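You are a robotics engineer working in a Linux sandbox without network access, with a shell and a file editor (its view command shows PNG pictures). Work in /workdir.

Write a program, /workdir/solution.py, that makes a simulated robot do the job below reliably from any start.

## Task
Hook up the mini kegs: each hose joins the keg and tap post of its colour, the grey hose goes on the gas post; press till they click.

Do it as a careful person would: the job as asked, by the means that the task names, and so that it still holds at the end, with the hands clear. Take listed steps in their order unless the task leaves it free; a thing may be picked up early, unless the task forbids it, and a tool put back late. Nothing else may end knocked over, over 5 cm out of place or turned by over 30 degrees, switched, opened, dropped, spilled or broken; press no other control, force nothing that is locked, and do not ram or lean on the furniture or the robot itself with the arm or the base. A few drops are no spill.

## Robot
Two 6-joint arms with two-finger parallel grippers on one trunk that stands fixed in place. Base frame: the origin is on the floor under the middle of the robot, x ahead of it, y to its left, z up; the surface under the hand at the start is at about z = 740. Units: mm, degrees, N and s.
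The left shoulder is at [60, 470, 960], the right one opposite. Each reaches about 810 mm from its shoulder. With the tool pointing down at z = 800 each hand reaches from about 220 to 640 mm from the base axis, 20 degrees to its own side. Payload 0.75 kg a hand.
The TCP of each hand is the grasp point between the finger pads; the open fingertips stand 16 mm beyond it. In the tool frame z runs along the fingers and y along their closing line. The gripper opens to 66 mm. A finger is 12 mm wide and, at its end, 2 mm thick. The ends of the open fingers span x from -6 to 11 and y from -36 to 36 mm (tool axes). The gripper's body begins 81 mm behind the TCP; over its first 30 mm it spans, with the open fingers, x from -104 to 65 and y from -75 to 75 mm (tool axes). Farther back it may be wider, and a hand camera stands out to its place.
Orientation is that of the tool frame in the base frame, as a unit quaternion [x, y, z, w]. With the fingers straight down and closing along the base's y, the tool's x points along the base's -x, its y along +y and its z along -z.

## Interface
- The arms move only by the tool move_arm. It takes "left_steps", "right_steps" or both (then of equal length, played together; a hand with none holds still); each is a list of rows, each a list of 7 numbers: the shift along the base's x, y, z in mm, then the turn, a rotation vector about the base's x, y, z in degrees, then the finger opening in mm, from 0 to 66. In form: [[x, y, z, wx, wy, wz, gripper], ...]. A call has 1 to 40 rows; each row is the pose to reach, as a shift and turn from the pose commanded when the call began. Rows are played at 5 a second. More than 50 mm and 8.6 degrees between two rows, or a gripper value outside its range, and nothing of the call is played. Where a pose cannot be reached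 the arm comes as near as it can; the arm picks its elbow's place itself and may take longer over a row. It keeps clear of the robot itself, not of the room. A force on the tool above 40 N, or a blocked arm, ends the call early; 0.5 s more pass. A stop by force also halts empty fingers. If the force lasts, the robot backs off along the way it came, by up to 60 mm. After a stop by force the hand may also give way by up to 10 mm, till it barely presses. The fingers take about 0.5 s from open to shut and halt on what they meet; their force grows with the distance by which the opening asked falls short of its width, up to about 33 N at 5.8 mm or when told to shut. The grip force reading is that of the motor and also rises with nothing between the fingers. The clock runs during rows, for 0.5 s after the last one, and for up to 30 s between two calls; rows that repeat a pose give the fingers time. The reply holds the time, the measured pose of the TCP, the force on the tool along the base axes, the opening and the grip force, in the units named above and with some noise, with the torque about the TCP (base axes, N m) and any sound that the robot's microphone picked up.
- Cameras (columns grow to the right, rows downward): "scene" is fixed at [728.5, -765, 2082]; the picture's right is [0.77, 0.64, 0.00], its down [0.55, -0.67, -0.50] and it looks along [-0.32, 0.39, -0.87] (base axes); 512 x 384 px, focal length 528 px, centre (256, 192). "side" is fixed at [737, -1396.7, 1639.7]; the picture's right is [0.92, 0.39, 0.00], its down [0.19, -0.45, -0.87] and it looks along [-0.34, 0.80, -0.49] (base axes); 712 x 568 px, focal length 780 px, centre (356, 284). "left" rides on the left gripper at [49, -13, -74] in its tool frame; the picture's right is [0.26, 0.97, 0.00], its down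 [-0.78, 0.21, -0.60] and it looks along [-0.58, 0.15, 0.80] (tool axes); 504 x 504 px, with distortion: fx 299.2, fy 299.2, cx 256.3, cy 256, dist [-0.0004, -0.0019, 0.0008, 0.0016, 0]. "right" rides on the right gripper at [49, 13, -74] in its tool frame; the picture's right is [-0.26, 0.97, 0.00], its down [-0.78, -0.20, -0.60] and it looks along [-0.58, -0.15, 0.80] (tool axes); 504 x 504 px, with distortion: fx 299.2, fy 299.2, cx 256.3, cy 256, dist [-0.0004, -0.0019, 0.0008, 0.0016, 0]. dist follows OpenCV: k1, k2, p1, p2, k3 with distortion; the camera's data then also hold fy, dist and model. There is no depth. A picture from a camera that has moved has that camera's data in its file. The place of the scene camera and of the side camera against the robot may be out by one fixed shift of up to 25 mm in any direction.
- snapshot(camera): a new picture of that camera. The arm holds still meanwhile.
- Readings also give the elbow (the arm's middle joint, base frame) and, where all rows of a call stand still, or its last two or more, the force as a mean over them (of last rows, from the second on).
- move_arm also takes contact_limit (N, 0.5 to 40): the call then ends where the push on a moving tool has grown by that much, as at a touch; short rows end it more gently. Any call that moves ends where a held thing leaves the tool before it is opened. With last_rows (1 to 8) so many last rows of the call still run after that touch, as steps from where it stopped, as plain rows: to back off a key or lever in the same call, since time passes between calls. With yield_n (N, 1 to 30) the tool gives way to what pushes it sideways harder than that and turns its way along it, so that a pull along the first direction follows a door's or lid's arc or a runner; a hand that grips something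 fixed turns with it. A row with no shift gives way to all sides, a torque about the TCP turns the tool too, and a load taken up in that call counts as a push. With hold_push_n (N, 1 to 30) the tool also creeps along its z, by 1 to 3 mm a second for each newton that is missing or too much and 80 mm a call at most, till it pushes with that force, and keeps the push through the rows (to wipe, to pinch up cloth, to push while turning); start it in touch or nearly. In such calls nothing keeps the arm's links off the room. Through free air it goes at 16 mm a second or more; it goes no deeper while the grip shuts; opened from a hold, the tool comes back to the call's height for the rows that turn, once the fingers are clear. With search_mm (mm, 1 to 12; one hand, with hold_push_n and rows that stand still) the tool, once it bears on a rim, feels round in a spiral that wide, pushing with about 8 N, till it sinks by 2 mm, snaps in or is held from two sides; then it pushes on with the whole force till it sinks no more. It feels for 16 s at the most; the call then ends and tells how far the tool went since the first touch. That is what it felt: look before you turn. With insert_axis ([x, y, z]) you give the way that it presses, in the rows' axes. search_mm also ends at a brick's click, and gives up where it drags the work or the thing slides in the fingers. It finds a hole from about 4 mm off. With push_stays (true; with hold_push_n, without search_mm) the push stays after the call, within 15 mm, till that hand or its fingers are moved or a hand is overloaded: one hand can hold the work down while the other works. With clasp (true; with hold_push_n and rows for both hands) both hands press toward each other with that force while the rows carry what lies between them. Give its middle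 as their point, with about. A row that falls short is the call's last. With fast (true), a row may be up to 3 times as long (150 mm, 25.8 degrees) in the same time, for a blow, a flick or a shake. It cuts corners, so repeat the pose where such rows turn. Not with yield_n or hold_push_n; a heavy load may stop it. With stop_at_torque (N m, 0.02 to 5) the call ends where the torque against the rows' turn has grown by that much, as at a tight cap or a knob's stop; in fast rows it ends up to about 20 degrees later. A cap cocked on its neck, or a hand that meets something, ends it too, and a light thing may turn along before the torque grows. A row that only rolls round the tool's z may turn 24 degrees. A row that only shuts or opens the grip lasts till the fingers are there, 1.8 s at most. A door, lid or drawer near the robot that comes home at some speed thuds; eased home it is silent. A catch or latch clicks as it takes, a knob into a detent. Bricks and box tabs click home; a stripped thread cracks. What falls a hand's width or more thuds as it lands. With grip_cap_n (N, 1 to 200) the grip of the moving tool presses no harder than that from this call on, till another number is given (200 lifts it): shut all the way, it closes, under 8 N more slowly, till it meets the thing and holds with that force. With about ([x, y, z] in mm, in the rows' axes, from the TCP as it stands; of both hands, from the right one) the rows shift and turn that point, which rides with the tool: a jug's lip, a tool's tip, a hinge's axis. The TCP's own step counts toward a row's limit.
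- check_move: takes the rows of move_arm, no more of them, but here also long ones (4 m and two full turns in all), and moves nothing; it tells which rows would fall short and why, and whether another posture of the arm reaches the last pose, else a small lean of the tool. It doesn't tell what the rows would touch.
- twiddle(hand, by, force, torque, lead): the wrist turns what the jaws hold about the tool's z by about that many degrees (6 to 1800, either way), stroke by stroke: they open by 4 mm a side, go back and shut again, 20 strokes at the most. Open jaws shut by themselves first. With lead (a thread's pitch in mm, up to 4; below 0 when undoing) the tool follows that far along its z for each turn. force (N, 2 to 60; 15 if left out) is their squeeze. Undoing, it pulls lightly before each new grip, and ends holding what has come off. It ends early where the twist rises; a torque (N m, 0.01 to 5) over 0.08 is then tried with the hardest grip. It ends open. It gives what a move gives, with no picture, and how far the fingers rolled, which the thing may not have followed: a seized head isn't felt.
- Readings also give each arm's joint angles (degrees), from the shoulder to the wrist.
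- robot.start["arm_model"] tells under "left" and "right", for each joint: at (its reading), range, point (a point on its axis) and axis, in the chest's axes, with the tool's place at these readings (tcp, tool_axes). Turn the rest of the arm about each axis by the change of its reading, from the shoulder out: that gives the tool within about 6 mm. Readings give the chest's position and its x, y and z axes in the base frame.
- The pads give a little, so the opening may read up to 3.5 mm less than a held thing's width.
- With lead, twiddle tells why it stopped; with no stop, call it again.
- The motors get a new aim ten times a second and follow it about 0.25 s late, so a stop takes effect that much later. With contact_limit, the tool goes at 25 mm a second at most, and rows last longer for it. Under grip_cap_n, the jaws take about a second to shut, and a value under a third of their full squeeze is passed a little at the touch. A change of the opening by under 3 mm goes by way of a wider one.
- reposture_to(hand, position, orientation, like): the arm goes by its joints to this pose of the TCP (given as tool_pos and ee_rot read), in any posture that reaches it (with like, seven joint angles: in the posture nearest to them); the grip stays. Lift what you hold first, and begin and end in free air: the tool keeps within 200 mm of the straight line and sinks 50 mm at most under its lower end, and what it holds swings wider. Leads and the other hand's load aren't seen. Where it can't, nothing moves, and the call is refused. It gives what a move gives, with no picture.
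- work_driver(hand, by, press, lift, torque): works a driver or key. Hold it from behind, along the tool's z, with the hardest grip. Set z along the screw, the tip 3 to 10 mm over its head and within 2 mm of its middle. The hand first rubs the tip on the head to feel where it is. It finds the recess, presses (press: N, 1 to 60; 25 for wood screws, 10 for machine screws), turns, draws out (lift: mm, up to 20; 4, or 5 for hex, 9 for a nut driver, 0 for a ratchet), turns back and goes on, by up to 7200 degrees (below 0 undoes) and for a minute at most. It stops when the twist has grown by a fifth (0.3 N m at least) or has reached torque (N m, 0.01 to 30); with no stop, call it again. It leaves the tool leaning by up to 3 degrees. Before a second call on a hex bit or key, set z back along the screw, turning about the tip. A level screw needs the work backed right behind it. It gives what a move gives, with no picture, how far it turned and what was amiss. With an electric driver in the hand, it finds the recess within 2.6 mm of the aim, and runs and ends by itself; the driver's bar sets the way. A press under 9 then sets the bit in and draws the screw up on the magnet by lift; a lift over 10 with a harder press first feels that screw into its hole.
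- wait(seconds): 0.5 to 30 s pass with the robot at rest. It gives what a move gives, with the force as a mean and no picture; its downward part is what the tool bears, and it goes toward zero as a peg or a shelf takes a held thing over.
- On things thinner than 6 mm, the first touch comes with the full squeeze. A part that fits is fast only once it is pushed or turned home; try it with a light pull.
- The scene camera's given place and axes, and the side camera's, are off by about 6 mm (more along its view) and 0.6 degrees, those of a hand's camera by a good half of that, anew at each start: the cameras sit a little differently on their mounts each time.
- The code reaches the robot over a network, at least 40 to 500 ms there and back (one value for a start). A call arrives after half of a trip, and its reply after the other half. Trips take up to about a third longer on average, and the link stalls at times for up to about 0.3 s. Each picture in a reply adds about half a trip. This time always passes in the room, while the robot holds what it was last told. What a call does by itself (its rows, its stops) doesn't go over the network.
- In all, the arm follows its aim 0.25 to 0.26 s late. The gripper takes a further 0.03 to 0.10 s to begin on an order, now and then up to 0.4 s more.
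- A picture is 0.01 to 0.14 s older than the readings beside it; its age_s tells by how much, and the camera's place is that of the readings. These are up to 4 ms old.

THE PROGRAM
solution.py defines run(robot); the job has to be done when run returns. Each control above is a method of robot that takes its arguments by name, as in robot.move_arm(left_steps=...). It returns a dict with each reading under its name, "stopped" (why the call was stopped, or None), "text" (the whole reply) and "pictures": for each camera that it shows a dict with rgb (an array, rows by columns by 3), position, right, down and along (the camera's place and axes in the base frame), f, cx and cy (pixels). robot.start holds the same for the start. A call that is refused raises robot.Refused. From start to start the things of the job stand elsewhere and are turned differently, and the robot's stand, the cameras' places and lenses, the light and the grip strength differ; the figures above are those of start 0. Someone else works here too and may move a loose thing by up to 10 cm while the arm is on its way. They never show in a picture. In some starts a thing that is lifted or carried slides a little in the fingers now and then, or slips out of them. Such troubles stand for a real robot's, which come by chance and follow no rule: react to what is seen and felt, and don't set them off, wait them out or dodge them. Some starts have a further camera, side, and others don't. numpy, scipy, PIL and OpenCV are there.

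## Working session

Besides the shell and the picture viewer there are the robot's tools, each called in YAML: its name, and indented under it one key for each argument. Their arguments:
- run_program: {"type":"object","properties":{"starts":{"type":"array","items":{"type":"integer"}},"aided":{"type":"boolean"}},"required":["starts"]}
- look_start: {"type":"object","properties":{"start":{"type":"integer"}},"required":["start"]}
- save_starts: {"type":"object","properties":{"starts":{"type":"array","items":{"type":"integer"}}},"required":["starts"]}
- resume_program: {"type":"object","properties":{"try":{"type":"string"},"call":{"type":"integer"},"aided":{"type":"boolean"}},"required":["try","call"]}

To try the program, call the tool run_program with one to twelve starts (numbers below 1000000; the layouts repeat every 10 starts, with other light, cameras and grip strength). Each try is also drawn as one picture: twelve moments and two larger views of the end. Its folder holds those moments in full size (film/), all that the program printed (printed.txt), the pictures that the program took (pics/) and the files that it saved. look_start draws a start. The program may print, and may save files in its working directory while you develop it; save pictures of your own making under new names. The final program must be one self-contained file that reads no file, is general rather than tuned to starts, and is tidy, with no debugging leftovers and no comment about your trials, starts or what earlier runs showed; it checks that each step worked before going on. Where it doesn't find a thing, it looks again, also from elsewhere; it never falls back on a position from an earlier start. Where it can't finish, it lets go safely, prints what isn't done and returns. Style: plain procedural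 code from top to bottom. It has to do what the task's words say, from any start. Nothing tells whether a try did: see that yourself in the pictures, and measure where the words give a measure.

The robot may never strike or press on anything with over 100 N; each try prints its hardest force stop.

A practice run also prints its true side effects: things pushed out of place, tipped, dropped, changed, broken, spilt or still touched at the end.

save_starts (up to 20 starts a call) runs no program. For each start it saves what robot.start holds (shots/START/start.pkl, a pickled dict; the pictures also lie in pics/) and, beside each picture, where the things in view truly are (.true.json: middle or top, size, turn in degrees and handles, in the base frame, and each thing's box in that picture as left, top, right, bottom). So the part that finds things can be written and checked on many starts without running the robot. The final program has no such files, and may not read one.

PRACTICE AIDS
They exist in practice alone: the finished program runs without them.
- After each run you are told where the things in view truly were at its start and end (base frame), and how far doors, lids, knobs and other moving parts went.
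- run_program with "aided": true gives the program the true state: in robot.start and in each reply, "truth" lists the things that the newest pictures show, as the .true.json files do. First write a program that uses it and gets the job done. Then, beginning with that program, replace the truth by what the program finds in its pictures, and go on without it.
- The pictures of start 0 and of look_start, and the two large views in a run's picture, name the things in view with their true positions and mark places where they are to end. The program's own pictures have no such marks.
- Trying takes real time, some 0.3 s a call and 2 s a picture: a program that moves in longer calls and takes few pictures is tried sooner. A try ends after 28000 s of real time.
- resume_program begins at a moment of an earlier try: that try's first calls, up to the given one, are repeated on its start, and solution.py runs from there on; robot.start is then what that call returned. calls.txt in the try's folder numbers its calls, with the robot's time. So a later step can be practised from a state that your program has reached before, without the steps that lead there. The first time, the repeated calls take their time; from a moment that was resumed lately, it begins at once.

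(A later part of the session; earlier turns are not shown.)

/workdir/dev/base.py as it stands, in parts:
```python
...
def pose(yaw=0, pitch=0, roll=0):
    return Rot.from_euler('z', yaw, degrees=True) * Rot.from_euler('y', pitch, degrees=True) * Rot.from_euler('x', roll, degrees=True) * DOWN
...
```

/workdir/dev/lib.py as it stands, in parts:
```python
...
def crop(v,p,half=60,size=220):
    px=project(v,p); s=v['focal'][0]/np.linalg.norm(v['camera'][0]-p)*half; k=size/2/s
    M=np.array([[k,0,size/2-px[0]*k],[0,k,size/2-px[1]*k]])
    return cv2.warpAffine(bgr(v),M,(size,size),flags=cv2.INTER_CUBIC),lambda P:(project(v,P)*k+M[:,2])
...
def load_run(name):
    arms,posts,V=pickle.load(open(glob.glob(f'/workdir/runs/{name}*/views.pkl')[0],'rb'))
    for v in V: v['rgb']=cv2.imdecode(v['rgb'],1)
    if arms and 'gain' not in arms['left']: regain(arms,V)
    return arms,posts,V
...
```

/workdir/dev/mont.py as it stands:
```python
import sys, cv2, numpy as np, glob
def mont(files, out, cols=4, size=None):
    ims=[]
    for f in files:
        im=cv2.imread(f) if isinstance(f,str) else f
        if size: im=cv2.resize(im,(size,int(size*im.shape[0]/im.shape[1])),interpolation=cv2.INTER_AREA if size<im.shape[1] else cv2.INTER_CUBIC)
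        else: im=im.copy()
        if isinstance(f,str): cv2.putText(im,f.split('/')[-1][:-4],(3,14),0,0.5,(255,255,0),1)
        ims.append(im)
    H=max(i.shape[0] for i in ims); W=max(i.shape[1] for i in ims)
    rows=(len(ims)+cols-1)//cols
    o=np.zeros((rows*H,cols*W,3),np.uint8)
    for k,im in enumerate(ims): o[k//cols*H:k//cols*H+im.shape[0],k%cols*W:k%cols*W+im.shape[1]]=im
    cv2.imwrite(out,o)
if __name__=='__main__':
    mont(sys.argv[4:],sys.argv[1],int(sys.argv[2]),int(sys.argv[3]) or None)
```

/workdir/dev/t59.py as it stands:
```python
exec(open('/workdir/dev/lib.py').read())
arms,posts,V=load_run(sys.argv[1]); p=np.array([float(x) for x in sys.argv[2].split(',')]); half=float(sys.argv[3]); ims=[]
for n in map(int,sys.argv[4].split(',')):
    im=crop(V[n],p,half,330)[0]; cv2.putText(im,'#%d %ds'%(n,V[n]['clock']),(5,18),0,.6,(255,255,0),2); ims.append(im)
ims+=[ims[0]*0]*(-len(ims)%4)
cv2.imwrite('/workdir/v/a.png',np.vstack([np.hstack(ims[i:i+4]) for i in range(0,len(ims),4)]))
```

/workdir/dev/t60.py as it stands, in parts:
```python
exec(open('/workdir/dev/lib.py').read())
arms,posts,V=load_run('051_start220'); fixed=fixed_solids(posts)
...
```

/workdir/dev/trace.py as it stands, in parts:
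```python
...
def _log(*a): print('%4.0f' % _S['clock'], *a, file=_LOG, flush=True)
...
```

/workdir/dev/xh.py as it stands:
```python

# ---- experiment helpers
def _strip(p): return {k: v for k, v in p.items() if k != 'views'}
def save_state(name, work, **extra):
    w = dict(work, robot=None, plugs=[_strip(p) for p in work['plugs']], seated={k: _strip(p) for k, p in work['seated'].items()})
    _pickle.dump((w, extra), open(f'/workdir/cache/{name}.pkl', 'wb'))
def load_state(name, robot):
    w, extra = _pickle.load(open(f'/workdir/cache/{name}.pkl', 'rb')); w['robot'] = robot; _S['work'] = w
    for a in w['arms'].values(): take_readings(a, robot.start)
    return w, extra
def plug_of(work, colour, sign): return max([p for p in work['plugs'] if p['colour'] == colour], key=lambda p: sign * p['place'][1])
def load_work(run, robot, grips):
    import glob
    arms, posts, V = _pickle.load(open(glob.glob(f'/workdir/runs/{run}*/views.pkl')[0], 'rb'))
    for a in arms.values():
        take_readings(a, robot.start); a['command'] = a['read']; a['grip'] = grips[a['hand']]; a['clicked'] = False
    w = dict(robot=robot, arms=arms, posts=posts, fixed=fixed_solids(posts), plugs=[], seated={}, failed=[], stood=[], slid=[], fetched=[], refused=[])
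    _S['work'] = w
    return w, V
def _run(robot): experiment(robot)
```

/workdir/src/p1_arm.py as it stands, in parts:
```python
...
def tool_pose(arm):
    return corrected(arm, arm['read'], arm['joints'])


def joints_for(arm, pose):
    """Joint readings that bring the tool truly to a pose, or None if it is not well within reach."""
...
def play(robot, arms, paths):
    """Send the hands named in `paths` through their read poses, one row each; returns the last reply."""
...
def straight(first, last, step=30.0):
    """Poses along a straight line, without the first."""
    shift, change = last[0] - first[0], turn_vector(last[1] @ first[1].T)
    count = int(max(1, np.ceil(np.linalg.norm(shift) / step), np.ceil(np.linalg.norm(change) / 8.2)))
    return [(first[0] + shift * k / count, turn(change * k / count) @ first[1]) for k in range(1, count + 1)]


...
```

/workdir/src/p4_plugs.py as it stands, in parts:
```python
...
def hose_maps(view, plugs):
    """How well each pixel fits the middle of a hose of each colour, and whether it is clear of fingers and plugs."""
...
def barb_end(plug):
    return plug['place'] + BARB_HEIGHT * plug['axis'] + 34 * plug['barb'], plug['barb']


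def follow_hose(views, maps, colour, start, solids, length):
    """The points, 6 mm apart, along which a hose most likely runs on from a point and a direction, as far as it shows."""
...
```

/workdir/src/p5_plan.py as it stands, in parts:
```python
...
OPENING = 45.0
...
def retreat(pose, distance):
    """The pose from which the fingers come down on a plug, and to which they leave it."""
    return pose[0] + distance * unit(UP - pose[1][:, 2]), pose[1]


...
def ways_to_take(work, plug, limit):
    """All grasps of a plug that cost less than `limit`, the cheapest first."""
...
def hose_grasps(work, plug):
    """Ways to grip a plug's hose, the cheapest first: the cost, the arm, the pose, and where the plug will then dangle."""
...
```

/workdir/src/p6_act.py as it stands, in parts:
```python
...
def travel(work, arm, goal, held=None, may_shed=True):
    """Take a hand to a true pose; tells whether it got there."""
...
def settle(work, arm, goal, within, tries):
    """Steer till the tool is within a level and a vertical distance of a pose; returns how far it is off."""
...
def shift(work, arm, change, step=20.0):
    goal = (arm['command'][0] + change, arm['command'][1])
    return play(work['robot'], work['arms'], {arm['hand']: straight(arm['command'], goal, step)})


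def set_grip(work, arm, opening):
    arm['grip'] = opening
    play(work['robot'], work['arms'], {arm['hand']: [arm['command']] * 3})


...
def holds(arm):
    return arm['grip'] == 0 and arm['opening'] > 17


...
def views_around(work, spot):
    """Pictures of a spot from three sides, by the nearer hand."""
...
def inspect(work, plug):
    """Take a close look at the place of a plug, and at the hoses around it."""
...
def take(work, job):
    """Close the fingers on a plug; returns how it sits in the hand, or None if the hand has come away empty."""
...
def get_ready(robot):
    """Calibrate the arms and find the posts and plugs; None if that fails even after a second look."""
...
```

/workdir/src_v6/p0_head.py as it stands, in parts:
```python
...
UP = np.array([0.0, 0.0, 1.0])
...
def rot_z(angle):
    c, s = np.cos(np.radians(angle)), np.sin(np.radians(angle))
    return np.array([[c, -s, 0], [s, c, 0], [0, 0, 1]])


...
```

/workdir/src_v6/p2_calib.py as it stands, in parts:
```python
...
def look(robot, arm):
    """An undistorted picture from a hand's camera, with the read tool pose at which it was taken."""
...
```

```bash
cd /workdir; sed -n 1,200p src/p3_find.py | head -120; grep -n "^def \|^[A-Z_]* *=\|^[A-Z_, ]* = " src/p2_calib.py
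```

```text
# ---------------------------------------------------------------- finding posts and plugs

COLOURS = ('red', 'yellow', 'blue', 'grey')
# Parts as (foot, top, radius) along the axis: a plug from its mouth, a post from the top of its ring.
COLLAR, BODY, CAP = (0.0, 13.0, 14.2), (13.0, 42.5, 11.5), (42.5, 45.0, 9.0)
RING, NIPPLE = (-4.0, 0.0, 13.0), (0.0, 20.0, 6.6)
BARB_HEIGHT = 32.0
PAD = np.array([3.0, 0.0, 10.0])  # where the fingers bear best, in the tool frame


def colour_maps(view):
    """How well each pixel fits each of the COLOURS, and whether it is clear of the fingers."""
    if 'maps' not in view:
        raw = cv2.GaussianBlur(view['rgb'].astype(np.float32), (0, 0), 0.6)
        rgb, bleached = raw * view['gain'].astype(np.float32), ramp(raw[..., 0], 240, 253)
        hue, saturation, value = cv2.split(cv2.cvtColor(rgb / 255, cv2.COLOR_RGB2HSV))
        warm, golden = cv2.split(-np.diff(np.log(rgb + 4), axis=2))
        lit = ramp(value, 0.12, 0.22)
        red = ramp(np.abs(wrap(hue - 355)), 24, 14) * ramp(saturation, 0.2, 0.38) * lit
        blue = ramp(np.abs(hue - 219), 26, 15) * ramp(saturation, 0.13, 0.27) * lit
        yellow = ramp(golden - 1.6 * warm, 0.06, 0.18) * ramp(golden - 0.2 * bleached, 0.22, 0.38) * ramp(warm, -0.15, -0.05) * lit
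        grey = ramp(saturation, 0.28, 0.14) * ramp(value, 0.26, 0.38) * ramp(value, 0.85, 0.73) * (1 - blue) * (1 - red)
        clear = np.ones(hue.shape, np.uint8)
        for side in (-1, 1):
            corners = project(view, finger_corners(side, view['opening'], 70).reshape(8, 3) @ view['tool'][1].T + view['tool'][0])
            cv2.fillConvexPoly(clear, cv2.convexHull(corners.astype(np.int32)), 0)
        clear = cv2.erode(clear, np.ones((7, 7)), borderValue=0)
        view['maps'] = np.array([red, yellow, blue, grey], np.float32) * clear
        view['clear'] = clear.astype(np.float32)
    return view['maps'], view['clear']


def disc(width):
    return cv2.getStructuringElement(cv2.MORPH_ELLIPSE, (width, width))


def annulus(inner, outer, step):
    reach = np.arange(-int(outer / step) - 1, int(outer / step) + 2) * step
    radius = np.hypot(*np.meshgrid(reach, reach))
    shape = ramp(outer - radius, -step / 2, step / 2) * ramp(radius - inner, -step / 2, step / 2)
    return (shape / shape.sum()).astype(np.float32)


def level_colours(views, grid):
    """Mean colour fit at the points of a level grid, over the views that look down on them."""
    total, weights = 0.0, 0.15
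    for view in views:
        maps, clear = colour_maps(view)
        pixels, sight = project(view, grid), view['camera'][0] - grid
        distance = np.linalg.norm(sight, axis=-1)
        weight = (ramp(sight[..., 2] / distance, 0.35, 0.8) * np.minimum(1, 280 / distance) ** 2).astype(np.float32)
        total = total + sample(cv2.merge(list(maps)), pixels) * weight[..., None]
        weights = weights + sample(clear, pixels) * weight
    return total / weights[..., None]


def round_spots(layers, inner, outer, step):
    """How much each place looks like a filled ring of these radii with nothing of its colour around it."""
    return (cv2.filter2D(layers, -1, annulus(inner, outer, step))
            - cv2.filter2D(layers, -1, annulus(outer + 2.5, outer + 7, step)))


def across(axis):
    x, y, z = axis
    first = unit(np.array([y, -x, 0] if abs(z) < 0.7 else [0, z, -y]))
    return first, np.array([[0, -z, y], [z, 0, -x], [-y, x, 0]]) @ first


def rims(place, axis, part, margin=0.0):
    """Points on both end circles of a cylindrical part."""
    first, second = across(axis)
    angles = np.linspace(0, 2 * np.pi, 60, endpoint=False)[:, None]
    circle = (part[2] + margin) * (np.cos(angles) * first + np.sin(angles) * second)
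    return np.concatenate([place + axis * part[0] + circle, place + axis * part[1] + circle])


def outline_edges(view, colour, place, axis, part, hiders, reach):
    """Outward normals of a coloured part's outline, and how far along each the picture has its edge."""
    angles = np.linspace(0, 2 * np.pi, 48, endpoint=False)
    normals = np.stack([np.cos(angles), np.sin(angles)], 1)
    corners = project(view, rims(place, axis, part))
    points = corners[np.argmax(normals @ corners.T, 1)]
    steps = np.arange(-reach - 3, reach + 3.1, 0.5)
    lines = points[:, None] + normals[:, None] * steps[:, None]
    maps, clear = colour_maps(view)
    usable = sample(clear, lines)[:, [len(steps) // 2 - 6, len(steps) // 2 + 6]].min(1) > 0.99
    for hider in hiders:
        hull = cv2.convexHull(project(view, hider).astype(np.float32))
        usable &= np.array([cv2.pointPolygonTest(hull, tuple(map(float, p)), False) < 0 for p in points])
    sideways = normals[:, None, ::-1] * [1, -1]
    profile = sum(sample(view['rgb'], lines + k * sideways).astype(float) for k in (-1, 0, 1)) / 3
    fit = sample(maps[COLOURS.index(colour)], lines)
    slope = np.linalg.norm(profile[:, 8:-4] - profile[:, 4:-8], axis=2)
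    drop = np.maximum(fit[:, 1:-11], fit[:, 3:-9]) * (1.08 - np.minimum(fit[:, 11:-1], fit[:, 9:-3]))
    peak = np.zeros(slope.shape, bool)
    peak[:, 1:-1] = (slope[:, 1:-1] >= slope[:, :-2]) & (slope[:, 1:-1] > slope[:, 2:])
    merit = peak * np.minimum(slope, 45) * drop * np.exp(-0.5 * (steps[6:-6] / reach) ** 2)
    best, row = np.clip(np.argmax(merit, 1), 1, slope.shape[1] - 2), np.arange(len(points))
    before, at, after = slope[row, best - 1], slope[row, best], slope[row, best + 1]
    offset = steps[6:-6][best] + 0.25 * (before - after) / np.minimum(before - 2 * at + after, -1e-6)
    found = usable & (merit[row, best] > 5)
    return normals[found], (np.sum(normals * points, 1) + offset)[found], usable.sum()


def fit_outlines(views, colour, place, axis, parts, hiders, spread, reach=4.0):
    """Move and tip a round thing till the outlines of its coloured parts lie on the pictures' edges.

    `spread` says how far it may be off (three shifts, two tilts), `hiders(view, place, axis, part)` gives the
    solids that may cover a part. Returns its place, its axis and the share of the visible outline that fits.
    """
    first, second = across(axis)
    values, edges = np.zeros(5), []

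    def moved(trial):
        tipped = unit(axis + np.radians(trial[3]) * first + np.radians(trial[4]) * second)
        return place + trial[:3] + 22 * (axis - tipped), tipped

    def residuals(trial):
        corners = {part: rims(*moved(trial), part) for part in parts}
5:SURVEY = [(330, 20, 1000, 0, 0), (320, 130, 950, -25, -10), (300, 280, 950, 5, -15), (330, 430, 990, 20, -10),
8:WOOD = np.array([170.0, 131.0, 86.0])
11:def look(robot, arm):
23:def camera_pose(arm, view, error):
29:def place_view(arm, view):
34:def project(view, points, camera=None):
41:def rays(view, pixels, camera=None):
46:def on_level(view, pixels, height, camera=None):
52:def sample(image, pixels):
60:def level_grid(x_range, y_range, height, step):
65:def grain_features(view):
83:def match_grain(first, second):
106:def robust_fit(residuals, guess, spread, scales, begin=None, step=1e-2):
118:def finger_corners(side, opening, length):
126:def finger_lines(arm, view, error):
135:def fit_mount(arm, views):
155:def colour_gain(views):
162:def calibrate(arms, views):
189:def mirrored(arm, x, y, z, azimuth, lean):
194:def survey(robot, arms):
```

```bash
cd /workdir; ls dev/x*.py; cat xbuild.sh; cat dev/x7.py; ls runs/050_start190* runs/048_start160* runs/049_start160*; cat runs/049_start160*/dbg.txt | tail -40 | cut -c1-200
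```

```text
dev/x1.py
dev/x2.py
dev/x3.py
dev/x4.py
dev/x5.py
dev/x6.py
dev/x7.py
dev/x_common.py
dev/x_survey.py
dev/xh.py
#!/bin/bash
cd /workdir; cat src/p*.py dev/trace.py dev/xh.py dev/$1.py > solution.py; python -m py_compile solution.py
def shot(robot, name):
    r = robot.snapshot(camera='scene'); cv2.imwrite(name + '.jpg', r['pictures']['scene']['rgb'][..., ::-1])
    return ' '.join('%s%s t%.0f' % (x['name'][0], np.round(x['centre']).astype(int), x['tilt']) for x in r['truth'] if 'plug' in x['name'] and x['centre'][1] < 0)
def experiment(robot):
    global make_room
    work = get_ready(robot); L, R = work['arms']['left'], work['arms']['right']
    inspect(work, plug_of(work, 'red', -1)); red, yel = plug_of(work, 'red', -1), plug_of(work, 'yellow', -1)
    views = yel['views'] + views_around(work, np.array([305, -90, 750.]))
    maps = [hose_maps(v, work['plugs']) for v in views]
    hose = follow_hose(views, maps, 'yellow', barb_end(yel), work['fixed'], 420); _log(hose[::4].astype(int).tolist())
    k = np.argmin(np.abs(hose[:, 1] + 70))
    fake = dict(yel, hose=hose[k - 6:k + 7], views=views)
    picks = [p for p in hose_grasps(work, fake) if p[1] is L]; pose = picks[0][2]; _log(pose[0], pose[1][:, 2])
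    job = [p for p in ways_to_take(work, red, 10) if p['arm'] is R and p['grasp'][0] > 20][0]; _log(job['grasp'], job['cost'])
    held = take(work, job); L['grip'] = OPENING
    travel(work, L, retreat(pose, 62)); settle(work, L, retreat(pose, 32), (2, 5), 3); settle(work, L, (pose[0] - UP, pose[1]), (2, 1.2), 3); set_grip(work, L, 0.0)
    _log(shot(robot, 'a0'))
    for i in range(1, 10):
        r = shift(work, R, np.array([0, 0, 16.]), 6.0)
        _log(i, tool_pose(R)[0], R['force'], L['force'], R['opening'], L['opening'], shot(robot, 'a%d' % i))
        if r['stopped']: break
    for i in range(8):
        r = shift(work, R, np.array([0, -8, 10.]), 6.0)
        _log(i, tool_pose(R)[0], R['force'], L['force'], R['opening'], L['opening'], shot(robot, 'b%d' % i))
        if r['stopped']: break
runs/048_start160:
a0.jpg
a1.jpg
a2.jpg
a3.jpg
a4.jpg
a5.jpg
a6.jpg
a7.jpg
a8.jpg
a9.jpg
b0.jpg
b1.jpg
b2.jpg
b3.jpg
b4.jpg
b5.jpg
b6.jpg
b7.jpg
calls.txt
dbg.txt
film
film.png
pics
printed.txt
solution.py
views.pkl

runs/049_start160:
a0.jpg
a1.jpg
a2.jpg
a3.jpg
a4.jpg
a5.jpg
a6.jpg
a7.jpg
a8.jpg
a9.jpg
b0.jpg
b1.jpg
b2.jpg
b3.jpg
calls.txt
dbg.txt
film
film.png
pics
printed.txt
solution.py
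stop149.jpg
views.pkl

runs/050_start190:
calls.txt
dbg.txt
film
film.png
pics
printed.txt
solution.py
stop167.jpg
stop755.jpg
stop865.jpg
views.pkl
  41  stock 3.4s [17, 18, 19] red[320 245 762] t0 b146 m0.50; red[ 314 -316  761] t3 b69 m0.47; yel[305 209 764] t3 b-116 m0.54; yel[ 296 -351  762] t2 b-59 m0.49; blu[376 180 762] t0 b28 m0.58; blu[ 
  41 ready 33s {'kr': [486, -45, 919], 'kb': [488, 217, 918], 'ky': [486, 87, 919], 'tr': [482, -175, 824], 'tb': [481, -245, 824], 'ty': [480, -315, 823], 'tg': [479, -385, 823]}
  88  stock 3.7s [20, 21, 22] red[ 314 -316  762] t2 b69 m0.56; yel[ 296 -351  762] t2 b-58 m0.45; blu[ 370 -380  763] t8 b69 m0.44; gre[ 338 -366  764] t12 b-37 m0.24 | all 7
  88   hoses red n41 lead11 w23 c151; yel n41 lead95 w145 c66; gre n22 lead-26 w-30 c162;
 100 [[314, -379, 771], [317, -368, 757], [318, -344, 758], [314, -321, 755], [310, -297, 754], [310, -273, 754], [311, -250, 755], [308, -226, 756], [306, -202, 753], [308, -179, 749], [306, -155, 74
 100 [296.9 -86.6 758.6] [-0.1 -0.3 -0.9]
 100 (26, 0, 0, 0) 0.16059873053814197
 111   refit #26 [-0.   0.6  0.5] q0.81
 118   grip 23.0
 130   grip 4.9
 130 y[ 296 -352  766] t20 r[ 320 -308  764] t2 b[ 377 -372  764] t8 g[ 347 -365  766] t12
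 132 1 [ 312.4 -311.8  788.1] [-0.5  0.8 -7.4] [-5.3 11.   5.4] 23.0 4.9 y[ 294 -346  754] t96 r[ 317 -307  775] t2 b[ 377 -372  764] t8 g[ 347 -365  766] t12
 133 2 [ 311.1 -310.2  802.9] [ 0.5  3.1 -9. ] [-4.5  6.6  3.7] 23.0 4.9 y[ 318 -345  757] t96 r[ 315 -306  790] t2 b[ 377 -372  764] t8 g[ 347 -365  766] t12
 134 3 [ 310.2 -309.1  819. ] [  0.3   6.2 -10.7] [-3.4  1.   3.9] 23.0 4.9 y[ 318 -344  765] t92 r[ 314 -304  806] t2 b[ 377 -372  764] t8 g[ 347 -365  766] t12
 136 4 [ 310.1 -305.6  834.4] [ -0.3   9.3 -12.4] [-1.3  0.5  1.5] 23.0 4.9 y[ 345 -331  788] t120 r[ 315 -302  822] t3 b[ 384 -372  764] t9 g[ 352 -369  766] t14
 137 5 [ 308.5 -303.8  848.5] [ -0.7   9.8 -12.9] [-0.8 -3.4  3.6] 23.0 4.9 y[ 331 -340  824] t90 r[ 312 -299  835] t5 b[ 368 -393  770] t41 g[ 340 -394  758] t89
 139 6 [ 307.9 -299.7  865. ] [  1.2  13.2 -17.9] [ 0.6 -9.4  6. ] 23.0 4.9 y[ 327 -336  829] t95 r[ 311 -295  851] t7 b[ 366 -394  769] t43 g[ 339 -394  757] t96
 140 7 [ 307.1 -298.9  878.8] [  0.6  13.3 -16.8] [ 1.4 -9.8  5.6] 22.9 4.9 y[ 330 -332  844] t99 r[ 310 -294  864] t12 b[ 366 -394  769] t42 g[ 339 -394  757] t96
 142 8 [ 306.  -297.1  893.6] [  0.5  14.5 -18.5] [  0.2 -10.6   8.5] 22.9 4.9 y[ 327 -329  857] t99 r[ 309 -292  879] t14 b[ 366 -394  769] t42 g[ 339 -394  757] t96
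 143 9 [ 305.6 -295.1  907.2] [  0.6  16.3 -20.5] [-0.4 -9.1 10.3] 22.9 4.9 y[ 325 -327  869] t99 r[ 308 -290  892] t16 b[ 366 -394  769] t42 g[ 339 -394  757] t96
 145 0 [ 302.3 -296.6  916.9] [ -0.8  24.5 -21.4] [  0.  -11.6  13.1] 23.0 4.9 y[ 320 -328  879] t98 r[ 305 -291  902] t17 b[ 366 -394  769] t42 g[ 339 -394  757] t96
 146 1 [ 298.6 -298.1  925.8] [ -0.1  23.1 -24.5] [  0.2 -13.6  14.7] 22.8 4.9 y[ 313 -332  888] t97 r[ 302 -293  911] t17 b[ 366 -394  769] t42 g[ 339 -394  757] t96
 148 2 [ 298.  -303.2  934.2] [  0.6  26.2 -27. ] [  1.1 -16.4  17.1] 22.7 4.9 y[ 310 -337  897] t95 r[ 301 -298  919] t17 b[ 366 -394  769] t42 g[ 339 -394  757] t96
 149     ! ['right'] row 3 (right hand):  40 N  None  [ 296.  -302.6  939.3] 22.7
 149 3 [ 296.  -302.6  939.3] [ 0.5  2.7 -0.1] [ 0.9 -1.4  0.8] 22.7 4.9 y[ 307 -335  899] t97 r[ 299 -298  923] t19 b[ 366 -394  769] t42 g[ 339 -394  757] t96
 149 END real 184s pics 27 seated 0
```

```bash
cd /workdir; for s in 050_start180 050_start190 051_start200 051_start210 051_start220; do echo == $s; awk '/JOB/{red=($0 ~ /tap red/)} red && /PRESS|CAP| on red/' runs/$s*/dbg.txt | cut -c1-420; done
```

```text
== 050_start180
 252   PRESS ON b45 10/6N<11,t1> 9/12N<9,t5> 8/7N<8,t5> 6/10N<7,t5> 5/16N<6,t5> 5/20N<5,t5> 5/-7N<5,t4> [1.1 2.1] n8
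 300   CAP True 7 -2/12N<6,t3>(1,-1) -4/16N<5,t5>(-1,-2) -4/18N<5,t6>(-3,-3) -4/24N<5,t6>(-3,-3) -4/21N<5,t7>(-3,-3) -4/23N<5,t6>(-3,-2) -5/21N<5,t7>(-4,-2) -5/21N<4,t4>(-1,-2) -6/22N<2,t3>(-1,3) -5/29N<4,t5>(-2,-2) -4/-2N<4,t3>(-2,-2) r [-1.9 -1.7]| -5/8N<4,t3>(-0,-0) -5/18N<4,t4>(-1,-1) -6/22N<4,t5>(-1,-1) -6/21N<4,t6>(-2,-2) -6/22N<4,t6>(-0,-2) -6/24N<4,t5>(-1,-1) -7/24N<3,t6>(-2,-2) -7/23N<2,t5>(4,-1) -8/29N<1,t5
== 050_start190
1226   PRESS ok b135 5/9N<5,t4> 5/14N<5,t4> 3/19N<4,t4> -1/19N<0,t2>* -0/-2N<0,t2> [ 1.  -0.1] n8
== 051_start200
 430   PRESS ON b-15 12/9N<-17,t95> 9/15N<-17,t93> 8/11N<-16,t87> 8/16N<-15,t86> 5/20N<-15,t84> 4/23N<-14,t83> 3/2N<-14,t83> [ 2.9 -1.9] n8
 481   CAP False 9 -3/16N<-8,t58>(-1,1) -3/17N<-7,t53>(-1,1) -3/22N<-7,t53>(-2,1) -4/24N<-7,t52>(-4,2) -4/27N<-7,t52>(-4,-2) -4/22N<-7,t52>(-3,2) -6/24N<-12,t78>(-9,7) -4/1N<8,t5>(-9,7) r [-9.1  6.8]| -3/10N<8,t9>(-0,1) -3/16N<8,t10>(-2,1) -3/21N<8,t11>(-2,1) -3/25N<8,t11>(-2,1) -4/22N<7,t12>(-2,-2) -4/21N<7,t10>(-1,-0) -4/26N<7,t10>(-1,-0) -4/22N<7,t9>(-0,-2) -4/22N<6,t6>(2,1) -5/23N<6,t9>(-0,0) -4/0N<6,t4>(-0,-0) r
 495  on red [ 481 -174  823] [78, 79, 80] [ 0.3 -0.2  5.3] t4 m0.37
 545   CAP False 5 -1/15N<7,t6>(-3,1) -1/19N<7,t7>(-3,0) -2/23N<7,t9>(-4,0) -2/24N<7,t10>(-5,0) -2/24N<7,t10>(-5,-1) -2/26N<7,t9>(-4,2) -2/26N<7,t10>(-5,1) -2/27N<6,t9>(-5,-1) -2/24N<6,t7>(-3,0) -3/27N<6,t9>(-4,0) -1/0N<6,t6>(-4,-0) r [-4.1 -0.3]| -1/15N<6,t5>(-0,-0) -2/19N<6,t6>(-1,-1) -2/18N<6,t7>(-1,-1) -2/24N<6,t8>(-1,-1) -2/25N<6,t8>(-1,-3) -2/24N<5,t6>(-1,-0) -3/23N<5,t7>(-1,-0) -3/26N<4,t5>(1,-2) -4/23N<3,t0>(
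 577   PRESS ON b-14 13/9N<-13,t81> 9/18N<-13,t81> 9/14N<-13,t81> 9/15N<-13,t81> 9/21N<-13,t81> 8/22N<-13,t80> 8/4N<-13,t80> [ 2.5 -0.1] n8
 599   CAP True 9 -5/11N<-13,t82>(-1,3) -6/15N<-14,t82>(-3,4) -9/22N<-15,t85>(-5,4) -9/24N<-15,t85>(-5,4) -10/22N<-14,t83>(-6,2)* -8/-2N<-13,t82>(-5,3) r [-5.5  2.6]|
1141  on red [ 481 -174  823] [192, 193, 194] [-0.4 -0.8  1.2] t5 m0.10
1243   PRESS ON b18 12/9N<13,t1> 7/14N<8,t3> 5/8N<6,t6> 4/16N<6,t6> 4/22N<6,t6> 3/25N<5,t6> 3/1N<5,t5> [ 4.7 -1.1] n8
1273   CAP True 6 -4/8N<5,t3>(-1,1) -5/18N<5,t5>(-3,1) -5/22N<5,t6>(-3,0) -6/25N<5,t7>(-4,-0) -6/24N<5,t6>(-3,-2) -6/24N<4,t4>(-2,1) -7/25N<4,t5>(-3,0) -10/20N<0,t2>(-0,-1)* -9/-1N<0,t0>(1,-0) r [ 0.8 -0.2]|
== 051_start210
 676   PRESS ON b15 12/6N<-16,t92> 9/14N<-17,t96> 9/8N<-17,t97> 8/12N<-17,t97> 7/18N<-17,t97> 6/20N<-17,t97> 6/3N<-17,t96> [1.2 2.9] n8
 723   CAP False 7 -3/14N<-17,t97>(0,-1) -3/17N<-17,t97>(-1,-2) -3/24N<-14,t86>(-1,-2) -3/24N<-14,t86>(-2,-3) -3/26N<-14,t86>(-2,-4) -4/26N<-14,t85>(-1,-3) -4/28N<-14,t85>(-2,-3) -3/25N<-11,t76>(2,-5) -3/24N<-8,t66>(4,-5) -3/29N<-8,t67>(1,-5) -2/0N<-8,t66>(-1,-6) r [-1.3 -6.5]| -5/16N<-8,t66>(-3,-1) -6/18N<-9,t71>(-5,-1) -6/23N<-10,t73>(-7,-0) -6/27N<-10,t74>(-8,-0) -5/4N<-10,t75>(-7,-0) r [-7.5 -0.1]|
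 738  on red [ 481 -173  823] [117, 118, 119] [1.5 0.7 6.9] t10 m0.43
 790   CAP False 7 -1/13N<-11,t75>(-1,-1) -1/16N<-11,t76>(-2,-1) -2/22N<-11,t77>(-4,-2) -2/24N<-11,t78>(-5,-2) -3/20N<-11,t77>(-5,-4) -3/24N<-11,t78>(-6,-3) -3/23N<-11,t78>(-6,-3) -3/22N<-11,t77>(-5,-4) -2/28N<-11,t76>(-4,-3) -3/23N<-11,t78>(-6,-3) -2/0N<-11,t77>(-6,-3) r [-6.5 -3.3]| -0/9N<-11,t76>(2,-1) -1/16N<-11,t77>(1,-1) -2/19N<-11,t77>(-2,-2) -2/23N<-11,t77>(-2,-3) -2/22N<-11,t77>(-1,-4) -2/25N<-11,t77>(-2,-3)
 822   PRESS ON b-14 13/4N<-16,t95> 8/13N<-16,t94> 8/7N<-16,t94> 8/10N<-16,t93> 6/14N<-16,t94> 6/17N<-17,t96> 6/-2N<-17,t96> [ 2.2 -0.5] n8
 873   CAP False 8 -2/15N<-15,t90>(2,0) -3/17N<-16,t93>(-1,2) -2/21N<-16,t95>(-1,1) -3/22N<-17,t96>(-3,2) -3/26N<-17,t96>(-1,-3) -3/22N<-17,t96>(1,-1) -3/25N<-17,t96>(-1,0) -4/22N<-17,t96>(0,-1) -4/25N<-17,t96>(1,2) -5/27N<-15,t91>(-3,3) -4/-1N<-15,t90>(-4,2) r [-4.5  2.4]| -5/12N<-15,t90>(1,0) -6/19N<-16,t92>(-1,0) -6/23N<-16,t92>(-1,0) -6/25N<-16,t93>(-2,0) -6/22N<-16,t92>(-3,-1) -7/23N<-16,t92>(-1,1) -7/24N<-16,t9
 885  on red [ 481 -173  823] [128, 129, 130] [ 1.  -0.2  0. ] t3 m0.46
 907   CAP True 3 -4/12N<-13,t84>(0,-1) -4/18N<-14,t88>(-0,-1) -5/21N<-14,t88>(-1,-1) -5/22N<-15,t90>(-2,-1) -5/24N<-15,t90>(-2,-2) -5/26N<-15,t91>(0,0)* -5/0N<-15,t91>(1,-0) r [ 1.1 -0.2]|
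1761  on red [ 481 -173  823] [273, 279, 281, 283, 287] [-0.8  0.3  1.4] t12 m0.11
2106   PRESS ok b-97 6/16N<5,t0> 5/10N<5,t0> 5/16N<5,t1> 4/20N<4,t1> 0/21N<0,t2>* 1/3N<0,t2> [ 3.3 -1.3] n9
== 051_start220
 348   PRESS ON b-25 13/6N<8,t34> 8/17N<-7,t25> 7/13N<-7,t24> 6/14N<-7,t22> 6/18N<-8,t20> 5/21N<-8,t19> 6/1N<-11,t8> [-0.5  0.1] n8
 401   CAP True 6 -3/12N<-11,t14>(-2,1) -3/18N<-11,t14>(-3,1) -3/21N<-11,t14>(-3,1) -3/21N<-11,t14>(-4,1) -4/22N<-11,t14>(-5,-0) -4/24N<-11,t14>(-3,4) -4/25N<-11,t15>(-4,1) -4/28N<-11,t15>(-4,1) -4/26N<-10,t19>(-1,3) -4/24N<-10,t21>(-3,2) -3/2N<-11,t18>(-3,1) r [-3.2  0.8]| -5/11N<-11,t18>(-1,1) -5/16N<-11,t17>(-1,1) -5/19N<-11,t17>(-2,2) -6/21N<-11,t17>(-3,1) -6/25N<-11,t17>(-3,1) -6/22N<-11,t17>(-1,3) -6/25N<-11,t1
```

```bash
cd /workdir; grep " on red" runs/050_start190*/dbg.txt; python dev/t59.py 050_start190 482,-175,845 60 $(grep " on red \[ *48. -17" runs/050_start190*/dbg.txt | tail -1 | sed -E 's/.*\] \[([0-9, ]+)\].*/\1/; s/ //g')
```

```text
1330  on red [ 482 -175  823] [210, 211, 212] [ 0.6  0.3 -1.6] t2 m0.48
1336  on red [485 -44 918] [213, 214] [-1.6 -0.4  0.1] t1 m0.52
```

View /workdir/v/a.png

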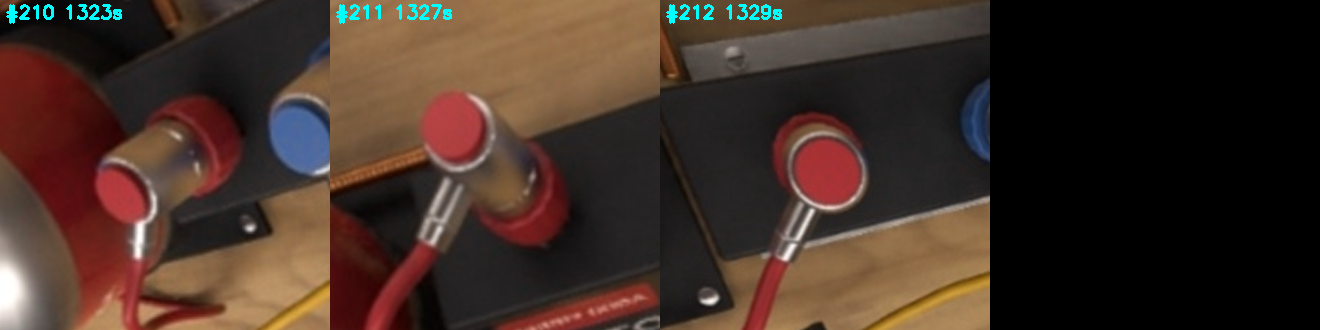

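```bash
cd /workdir; awk '$1>=690 && $1<=1200' runs/050_start190*/dbg.txt | cut -c1-200 | grep -v "settle\|hoses"
```

```text
 698  stock 3.5s [125, 126, 127] red[ 434 -280  809] t47 b134 m0.25; gre[ 317 -474  754] t94 b-180 m0.43 | all 3
 698 SEARCHED
 718  stock 0.9s [128, 129, 130]  | all 2
 740   grip 3.3
 744   draw [ 400.  -237.7  858.7] off [ 1.4 -1.9 -1.7] 3.3 [ 2.7  1.2 -9.1]
 748   draw [ 329.2 -196.   857. ] off [ 56.8 -38.6   1.2] 3.4 [12.7  4.9 -6.5]
 753   draw [ 386.  -234.7  775.9] off [ 3.3 -0.3  3.6] 3.4 [ 9.7  0.8 10.6]
 755     ! ['right'] out of reach None  [ 392.3 -239.7  779.2] 45.6
 757  FETCHED ('tap', 'red') right 10.2 hidden 1.0 at [ 400.  -237.7  784.4] lean 20 top 859 [ 329.2 -196.   775.9] [ 22.5 -17.2 -26.5]
 770  stock 1.3s [131, 132, 133]  | all 2
 814  stock 4.9s [151, 152, 153] red[316 246 763] t1 b171 m0.57; red[ 436 -280  813] t48 b138 m0.30; gre[ 317 -475  753] t94 b169 m0.46 | all 3
 814 SEARCHED
 836  stock 1.5s [154, 155, 156] red[ 437 -280  813] t47 b136 m0.29 | all 3
 836 JOB 1.3s SEAT tap red right (8, -55, 120, 0) 7.7 red[ 437 -280  813] t47 b136 m0.29  
 844   refit #157 [-1.1  1.3  1.1] q0.81
 849   grip 29.4
 850   hand #158 open29.3 pad[ 1.3 -0.1  5.4] lean-55 roll-0.3 q0.88 0.90
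 855   hand #159 open28.3 pad[ 8.5 -0.3  8.7] lean-90 roll-0.4 q0.04 1.00
 855   post [-0.7  0.8  0.3] q1.00
 864   hand #160 open28.4 pad[9.5 0.4 8.2] lean-90 roll-1.1 q0.76 0.62
 865     ! ['right'] row 1 (right hand): the held thing left the tool None  [ 359.3 -207.3  843.1] 0.1
 868   LOST red[ 356 -211  762] t0 b-63 m0.00
 880  stock 1.2s [161, 162, 163] red[ 335 -261  754] t95 b-1 m0.56 | all 3
 898  stock 1.2s [164, 165, 166] red[316 238 761] t0 b-171 m0.57 | all 3
 898 JOB 2.6s SEAT keg red left (26, 45, 45, 0) 3.9 red[316 238 761] t0 b-171 m0.57  
 914   refit #167 [ 0.3 -1.3  0.7] q0.93
 919   grip 23.3
 921   hand #168 open23.3 pad[ 0.8 -0.2 24.5] lean45 roll0.0 q0.99 1.00
 928   hand #169 open23.3 pad[ 0.7 -0.1 24.7] lean45 roll0.2 q0.65 0.69
 928   post [0.1 0.5 0.4] q0.75
 943   PRESS ON b-106 13/7N<13,t1> 10/8N<10,t6> 6/5N<6,t3> 5/11N<5,t0> 3/14N<4,t3> 3/16N<4,t4> 3/-2N<4,t4> [-2.5  2. ] n8
 943   hand #170 open23.4 pad[ 0.8 -0.5 23.8] lean45 roll0.9 q0.85 0.84
 955   refit #171 [-2.7 -1.9  2.2] q0.71
 967   CAP True 4 -1/16N<4,t2>(1,2) -1/16N<3,t3>(1,2) -4/19N<0,t2>(1,2)* -4/6N<0,t2>(2,2) r [1.6 1.9]|
 984  stock 0.6s [172, 173, 174] red[ 346 -253  754] t95 b36 m0.59 | all 2
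 984 JOB 0.5s SEAT tap red right (7, 70, 15, 0) 9.6 red[ 346 -253  754] t95 b36 m0.59  
 990   refit #175 [-0.2 -0.2 -0.9] q1.00
 998   take FAILED
1013  stock 1.1s [176, 177, 178] red[ 346 -253  754] t94 b38 m0.63 | all 2
1013 JOB 0.8s SEAT tap red right (7, 70, 15, 0) 10.9 red[ 346 -253  754] t94 b38 m0.63  
1028   refit #179 [-0.1  0.  -0.8] q0.97
1036   take FAILED
1052  stock 0.8s [180, 181, 182] red[ 347 -253  754] t93 b38 m0.63 | all 2
1052 JOB 1.7s SEAT tap red right (7, 70, 15, 0) 12.4 red[ 347 -253  754] t93 b38 m0.63  
1068   refit #183 [-0.3 -0.2 -0.7] q1.00
1075   take FAILED
1092  stock 0.7s [184, 185, 186] red[ 346 -253  754] t94 b37 m0.64 | all 2
1092 JOB 1.8s STAND tap red right (7, -90, 180, 0) 13.4 red[ 346 -253  754] t94 b37 m0.64  
1099   refit #187 [-0.3  1.6 -0.6] q0.94
1104   grip 28.7
1105   hand #188 open28.7 pad[-0.9 -0.1  5.5] lean-91 roll0.2 q0.93 0.95
1112   hand #189 open28.7 pad[-1.3 -0.3  5.5] lean-91 roll0.4 q0.98 0.96
1118   LEFT red[ 334 -222  754] t90 b-65 m0.00
1134  stock 0.9s [190, 191, 192] red[ 312 -251  755] t96 b-12 m0.70 | all 2
1134 JOB 1.5s FETCH tap red right (array([ 355.3, -268.6,  788.8]), np.float64(848.7613846729048), array([ 375.5, -166.8,  775.6])) 13.1 red[ 312 -251  755] t96 b-12 m0.70  
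1149   grip 5.1
1154   draw [ 355.3 -268.6  848.8] off [-0.3  1.7  1.1] 5.1 [-0.2  0.2 -6.9]
1160   draw [ 375.5 -166.8  849.8] off [ 0.3 -0.2 -0.1] 5.0 [-6.1 -6.6 -0.9]
1164   draw [ 375.8 -167.   775.6] off [ 9.2 -2.6  6.6] 5.0 [ 6.3 -0.5 14.2]
1169  FETCHED ('tap', 'red') right 13.1 hidden None at [ 355.3 -268.6  788.8] lean 0 top 849 [ 375.5 -166.8  775.6] [-23.2  -6.4 -26. ]
1184  stock 0.8s [193, 194, 195] red[ 330 -166  766] t22 b-12 m0.59 | all 2
1184 JOB 1.9s SEAT tap red right (26, 0, 0, -12) 1.0 red[ 330 -166  766] t22 b-12 m0.59  
1196   refit #196 [ 0.4 -0.6  0.9] q0.94
```

```bash
cd /workdir; cat > dev/t61.py <<'E'
exec(open('/workdir/dev/lib.py').read())
arms,posts,V=load_run(sys.argv[1]); ims=[]
for n in map(int,sys.argv[3].split(',')):
    t=[t for t in V[n]['truth'] if t['name'].startswith(sys.argv[2]) and 'plug' in t['name'] and t['centre'][1]<0]
    if not t: continue
    im=crop(V[n],np.array(t[0]['centre']),float(sys.argv[4]) if len(sys.argv)>4 else 70,300)[0]; cv2.putText(im,'#%d %ds'%(n,V[n]['clock']),(5,18),0,.6,(255,255,0),2); ims.append(im)
ims+=[ims[0]*0]*(-len(ims)%4)
cv2.imwrite('/workdir/v/a.png',np.vstack([np.hstack(ims[i:i+4]) for i in range(0,len(ims),4)]))
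E
python dev/t61.py 050_start190 red 97,128,129,155,157,158,159,160,162,173,191,194
```

```text
(no output)
```

View /workdir/v/a.png

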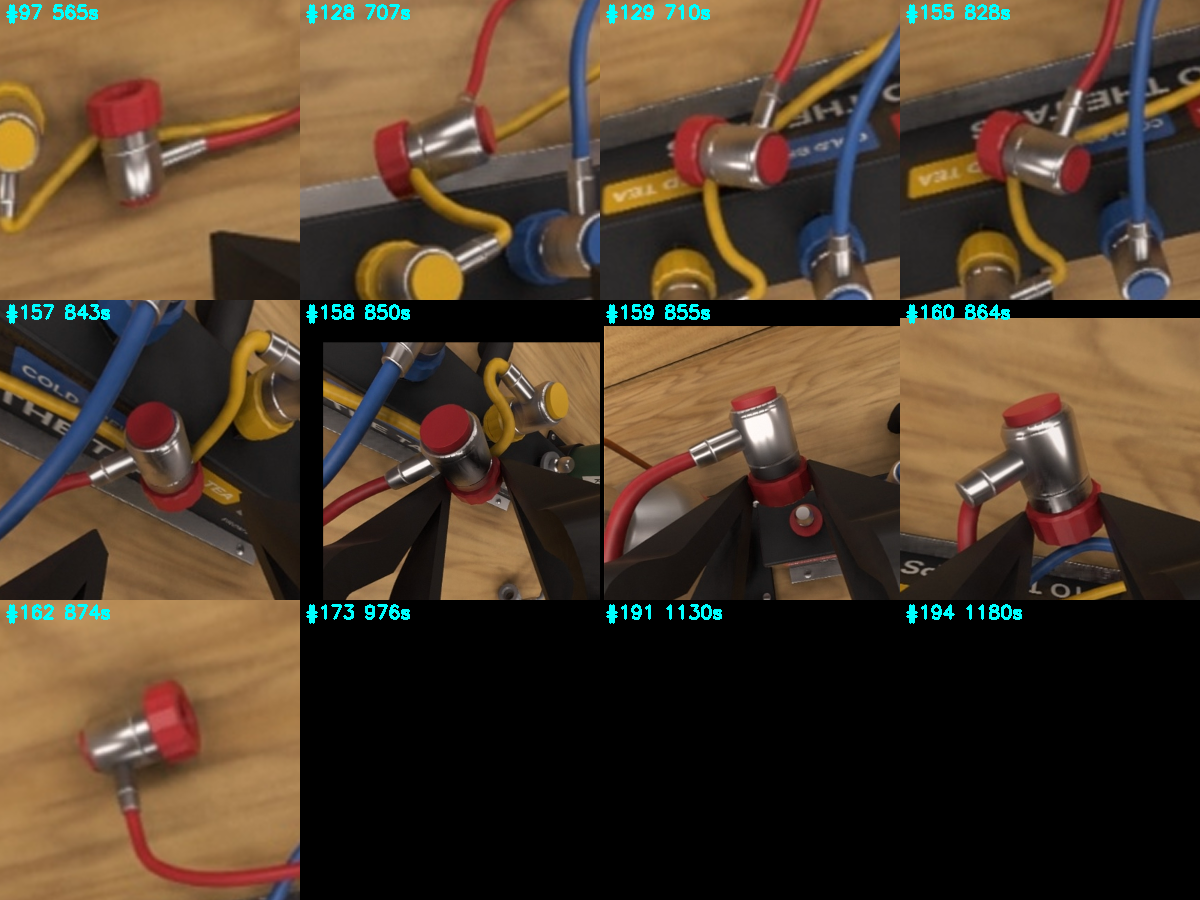

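```bash
cd /workdir; cat dev/xh.py; rm -rf v/lock; mkdir -p v/lock; cat > dev/x8.py <<'E'
import os
def variant():
    for k in range(99):
        try: os.mkdir('/workdir/v/lock/%d' % k); return k
        except FileExistsError: pass
def state(robot, arm):
    look(robot, arm)
    return '#%d ' % (_S['pic'] - 1) + ' '.join('%s%s t%.0f' % (x['name'][0], np.round(x['centre']).astype(int), x['tilt']) for x in _S['truth'] if 'plug' in x['name'] and x['centre'][1] < 0)
def experiment(robot):
    twists = [(90, 90), (-90, -90), (170,)][variant() % 3]; _log('twists', twists)
    work = get_ready(robot); L, R = work['arms']['left'], work['arms']['right']
    inspect(work, plug_of(work, 'red', -1)); red, yel = plug_of(work, 'red', -1), plug_of(work, 'yellow', -1)
    views = yel['views'] + views_around(work, np.array([305, -70, 750.]))
    maps = [hose_maps(v, work['plugs']) for v in views]
    hose = follow_hose(views, maps, 'yellow', barb_end(yel), work['fixed'], 460); _log(hose[::4].astype(int).tolist())
    k = np.argmin(np.abs(hose[:, 1] + 50))
    fake = dict(yel, hose=hose[k - 6:k + 7], views=views)
    picks = [p for p in hose_grasps(work, fake) if p[1] is L]; pose = picks[0][2]; _log(pose[0], pose[1][:, 2], picks[0][0])
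    def room(p):
        q = [joints_for(R, (p['pose'][0], rot_z(a) @ p['pose'][1])) for a in np.linspace(0, sum(twists), 8)]
        return all(x is not None for x in q) and np.abs(np.diff(q, axis=0)).max() < 60
    job = [p for p in ways_to_take(work, red, 10) if p['arm'] is R and p['grasp'][0] > 20 and abs(p['grasp'][1]) < 20 and room(p)][0]; _log(job['grasp'], job['cost'])
    held = take(work, job); L['grip'] = OPENING
    travel(work, L, retreat(pose, 62)); settle(work, L, retreat(pose, 32), (2, 5), 3); settle(work, L, (pose[0] - UP, pose[1]), (2, 1.2), 3); set_grip(work, L, 0.0)
    shift(work, R, np.array([0, 45, 8.]), 8.0)
    _log('start', state(robot, R))
    for twist in twists:
        r = play(robot, work['arms'], {'right': straight(R['command'], (R['command'][0], rot_z(twist) @ R['command'][1]))})
        _log('twisted', tool_pose(R)[0], R['force'], L['force'], R['opening'], L['opening'], state(robot, R))
        f0, home = R['force'], R['command'][0]
        for i in range(12):
            r = shift(work, R, np.array([0, -10, 0.]), 5.0)
            _log(i, tool_pose(R)[0], R['force'], L['force'], R['opening'], L['opening'], state(robot, R))
            if r['stopped'] or R['force'][1] > 27 or not holds(R): break
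        shift(work, R, home - R['command'][0], 8.0)
    shift(work, R, np.array([0, 0, 90.]), 8.0)
    _log('lifted', tool_pose(R)[0], R['force'], L['force'], R['opening'], L['opening'], state(robot, R))
E
./xbuild.sh x8
```

```text
# ---- experiment helpers
def _strip(p): return {k: v for k, v in p.items() if k != 'views'}
def save_state(name, work, **extra):
    w = dict(work, robot=None, plugs=[_strip(p) for p in work['plugs']], seated={k: _strip(p) for k, p in work['seated'].items()})
    _pickle.dump((w, extra), open(f'/workdir/cache/{name}.pkl', 'wb'))
def load_state(name, robot):
    w, extra = _pickle.load(open(f'/workdir/cache/{name}.pkl', 'rb')); w['robot'] = robot; _S['work'] = w
    for a in w['arms'].values(): take_readings(a, robot.start)
    return w, extra
def plug_of(work, colour, sign): return max([p for p in work['plugs'] if p['colour'] == colour], key=lambda p: sign * p['place'][1])
def load_work(run, robot, grips):
    import glob
    arms, posts, V = _pickle.load(open(glob.glob(f'/workdir/runs/{run}*/views.pkl')[0], 'rb'))
    for a in arms.values():
        take_readings(a, robot.start); a['command'] = a['read']; a['grip'] = grips[a['hand']]; a['clicked'] = False
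    w = dict(robot=robot, arms=arms, posts=posts, fixed=fixed_solids(posts), plugs=[], seated={}, failed=[], stood=[], slid=[], fetched=[], refused=[])
    _S['work'] = w
    return w, V
def _run(robot): experiment(robot)
```

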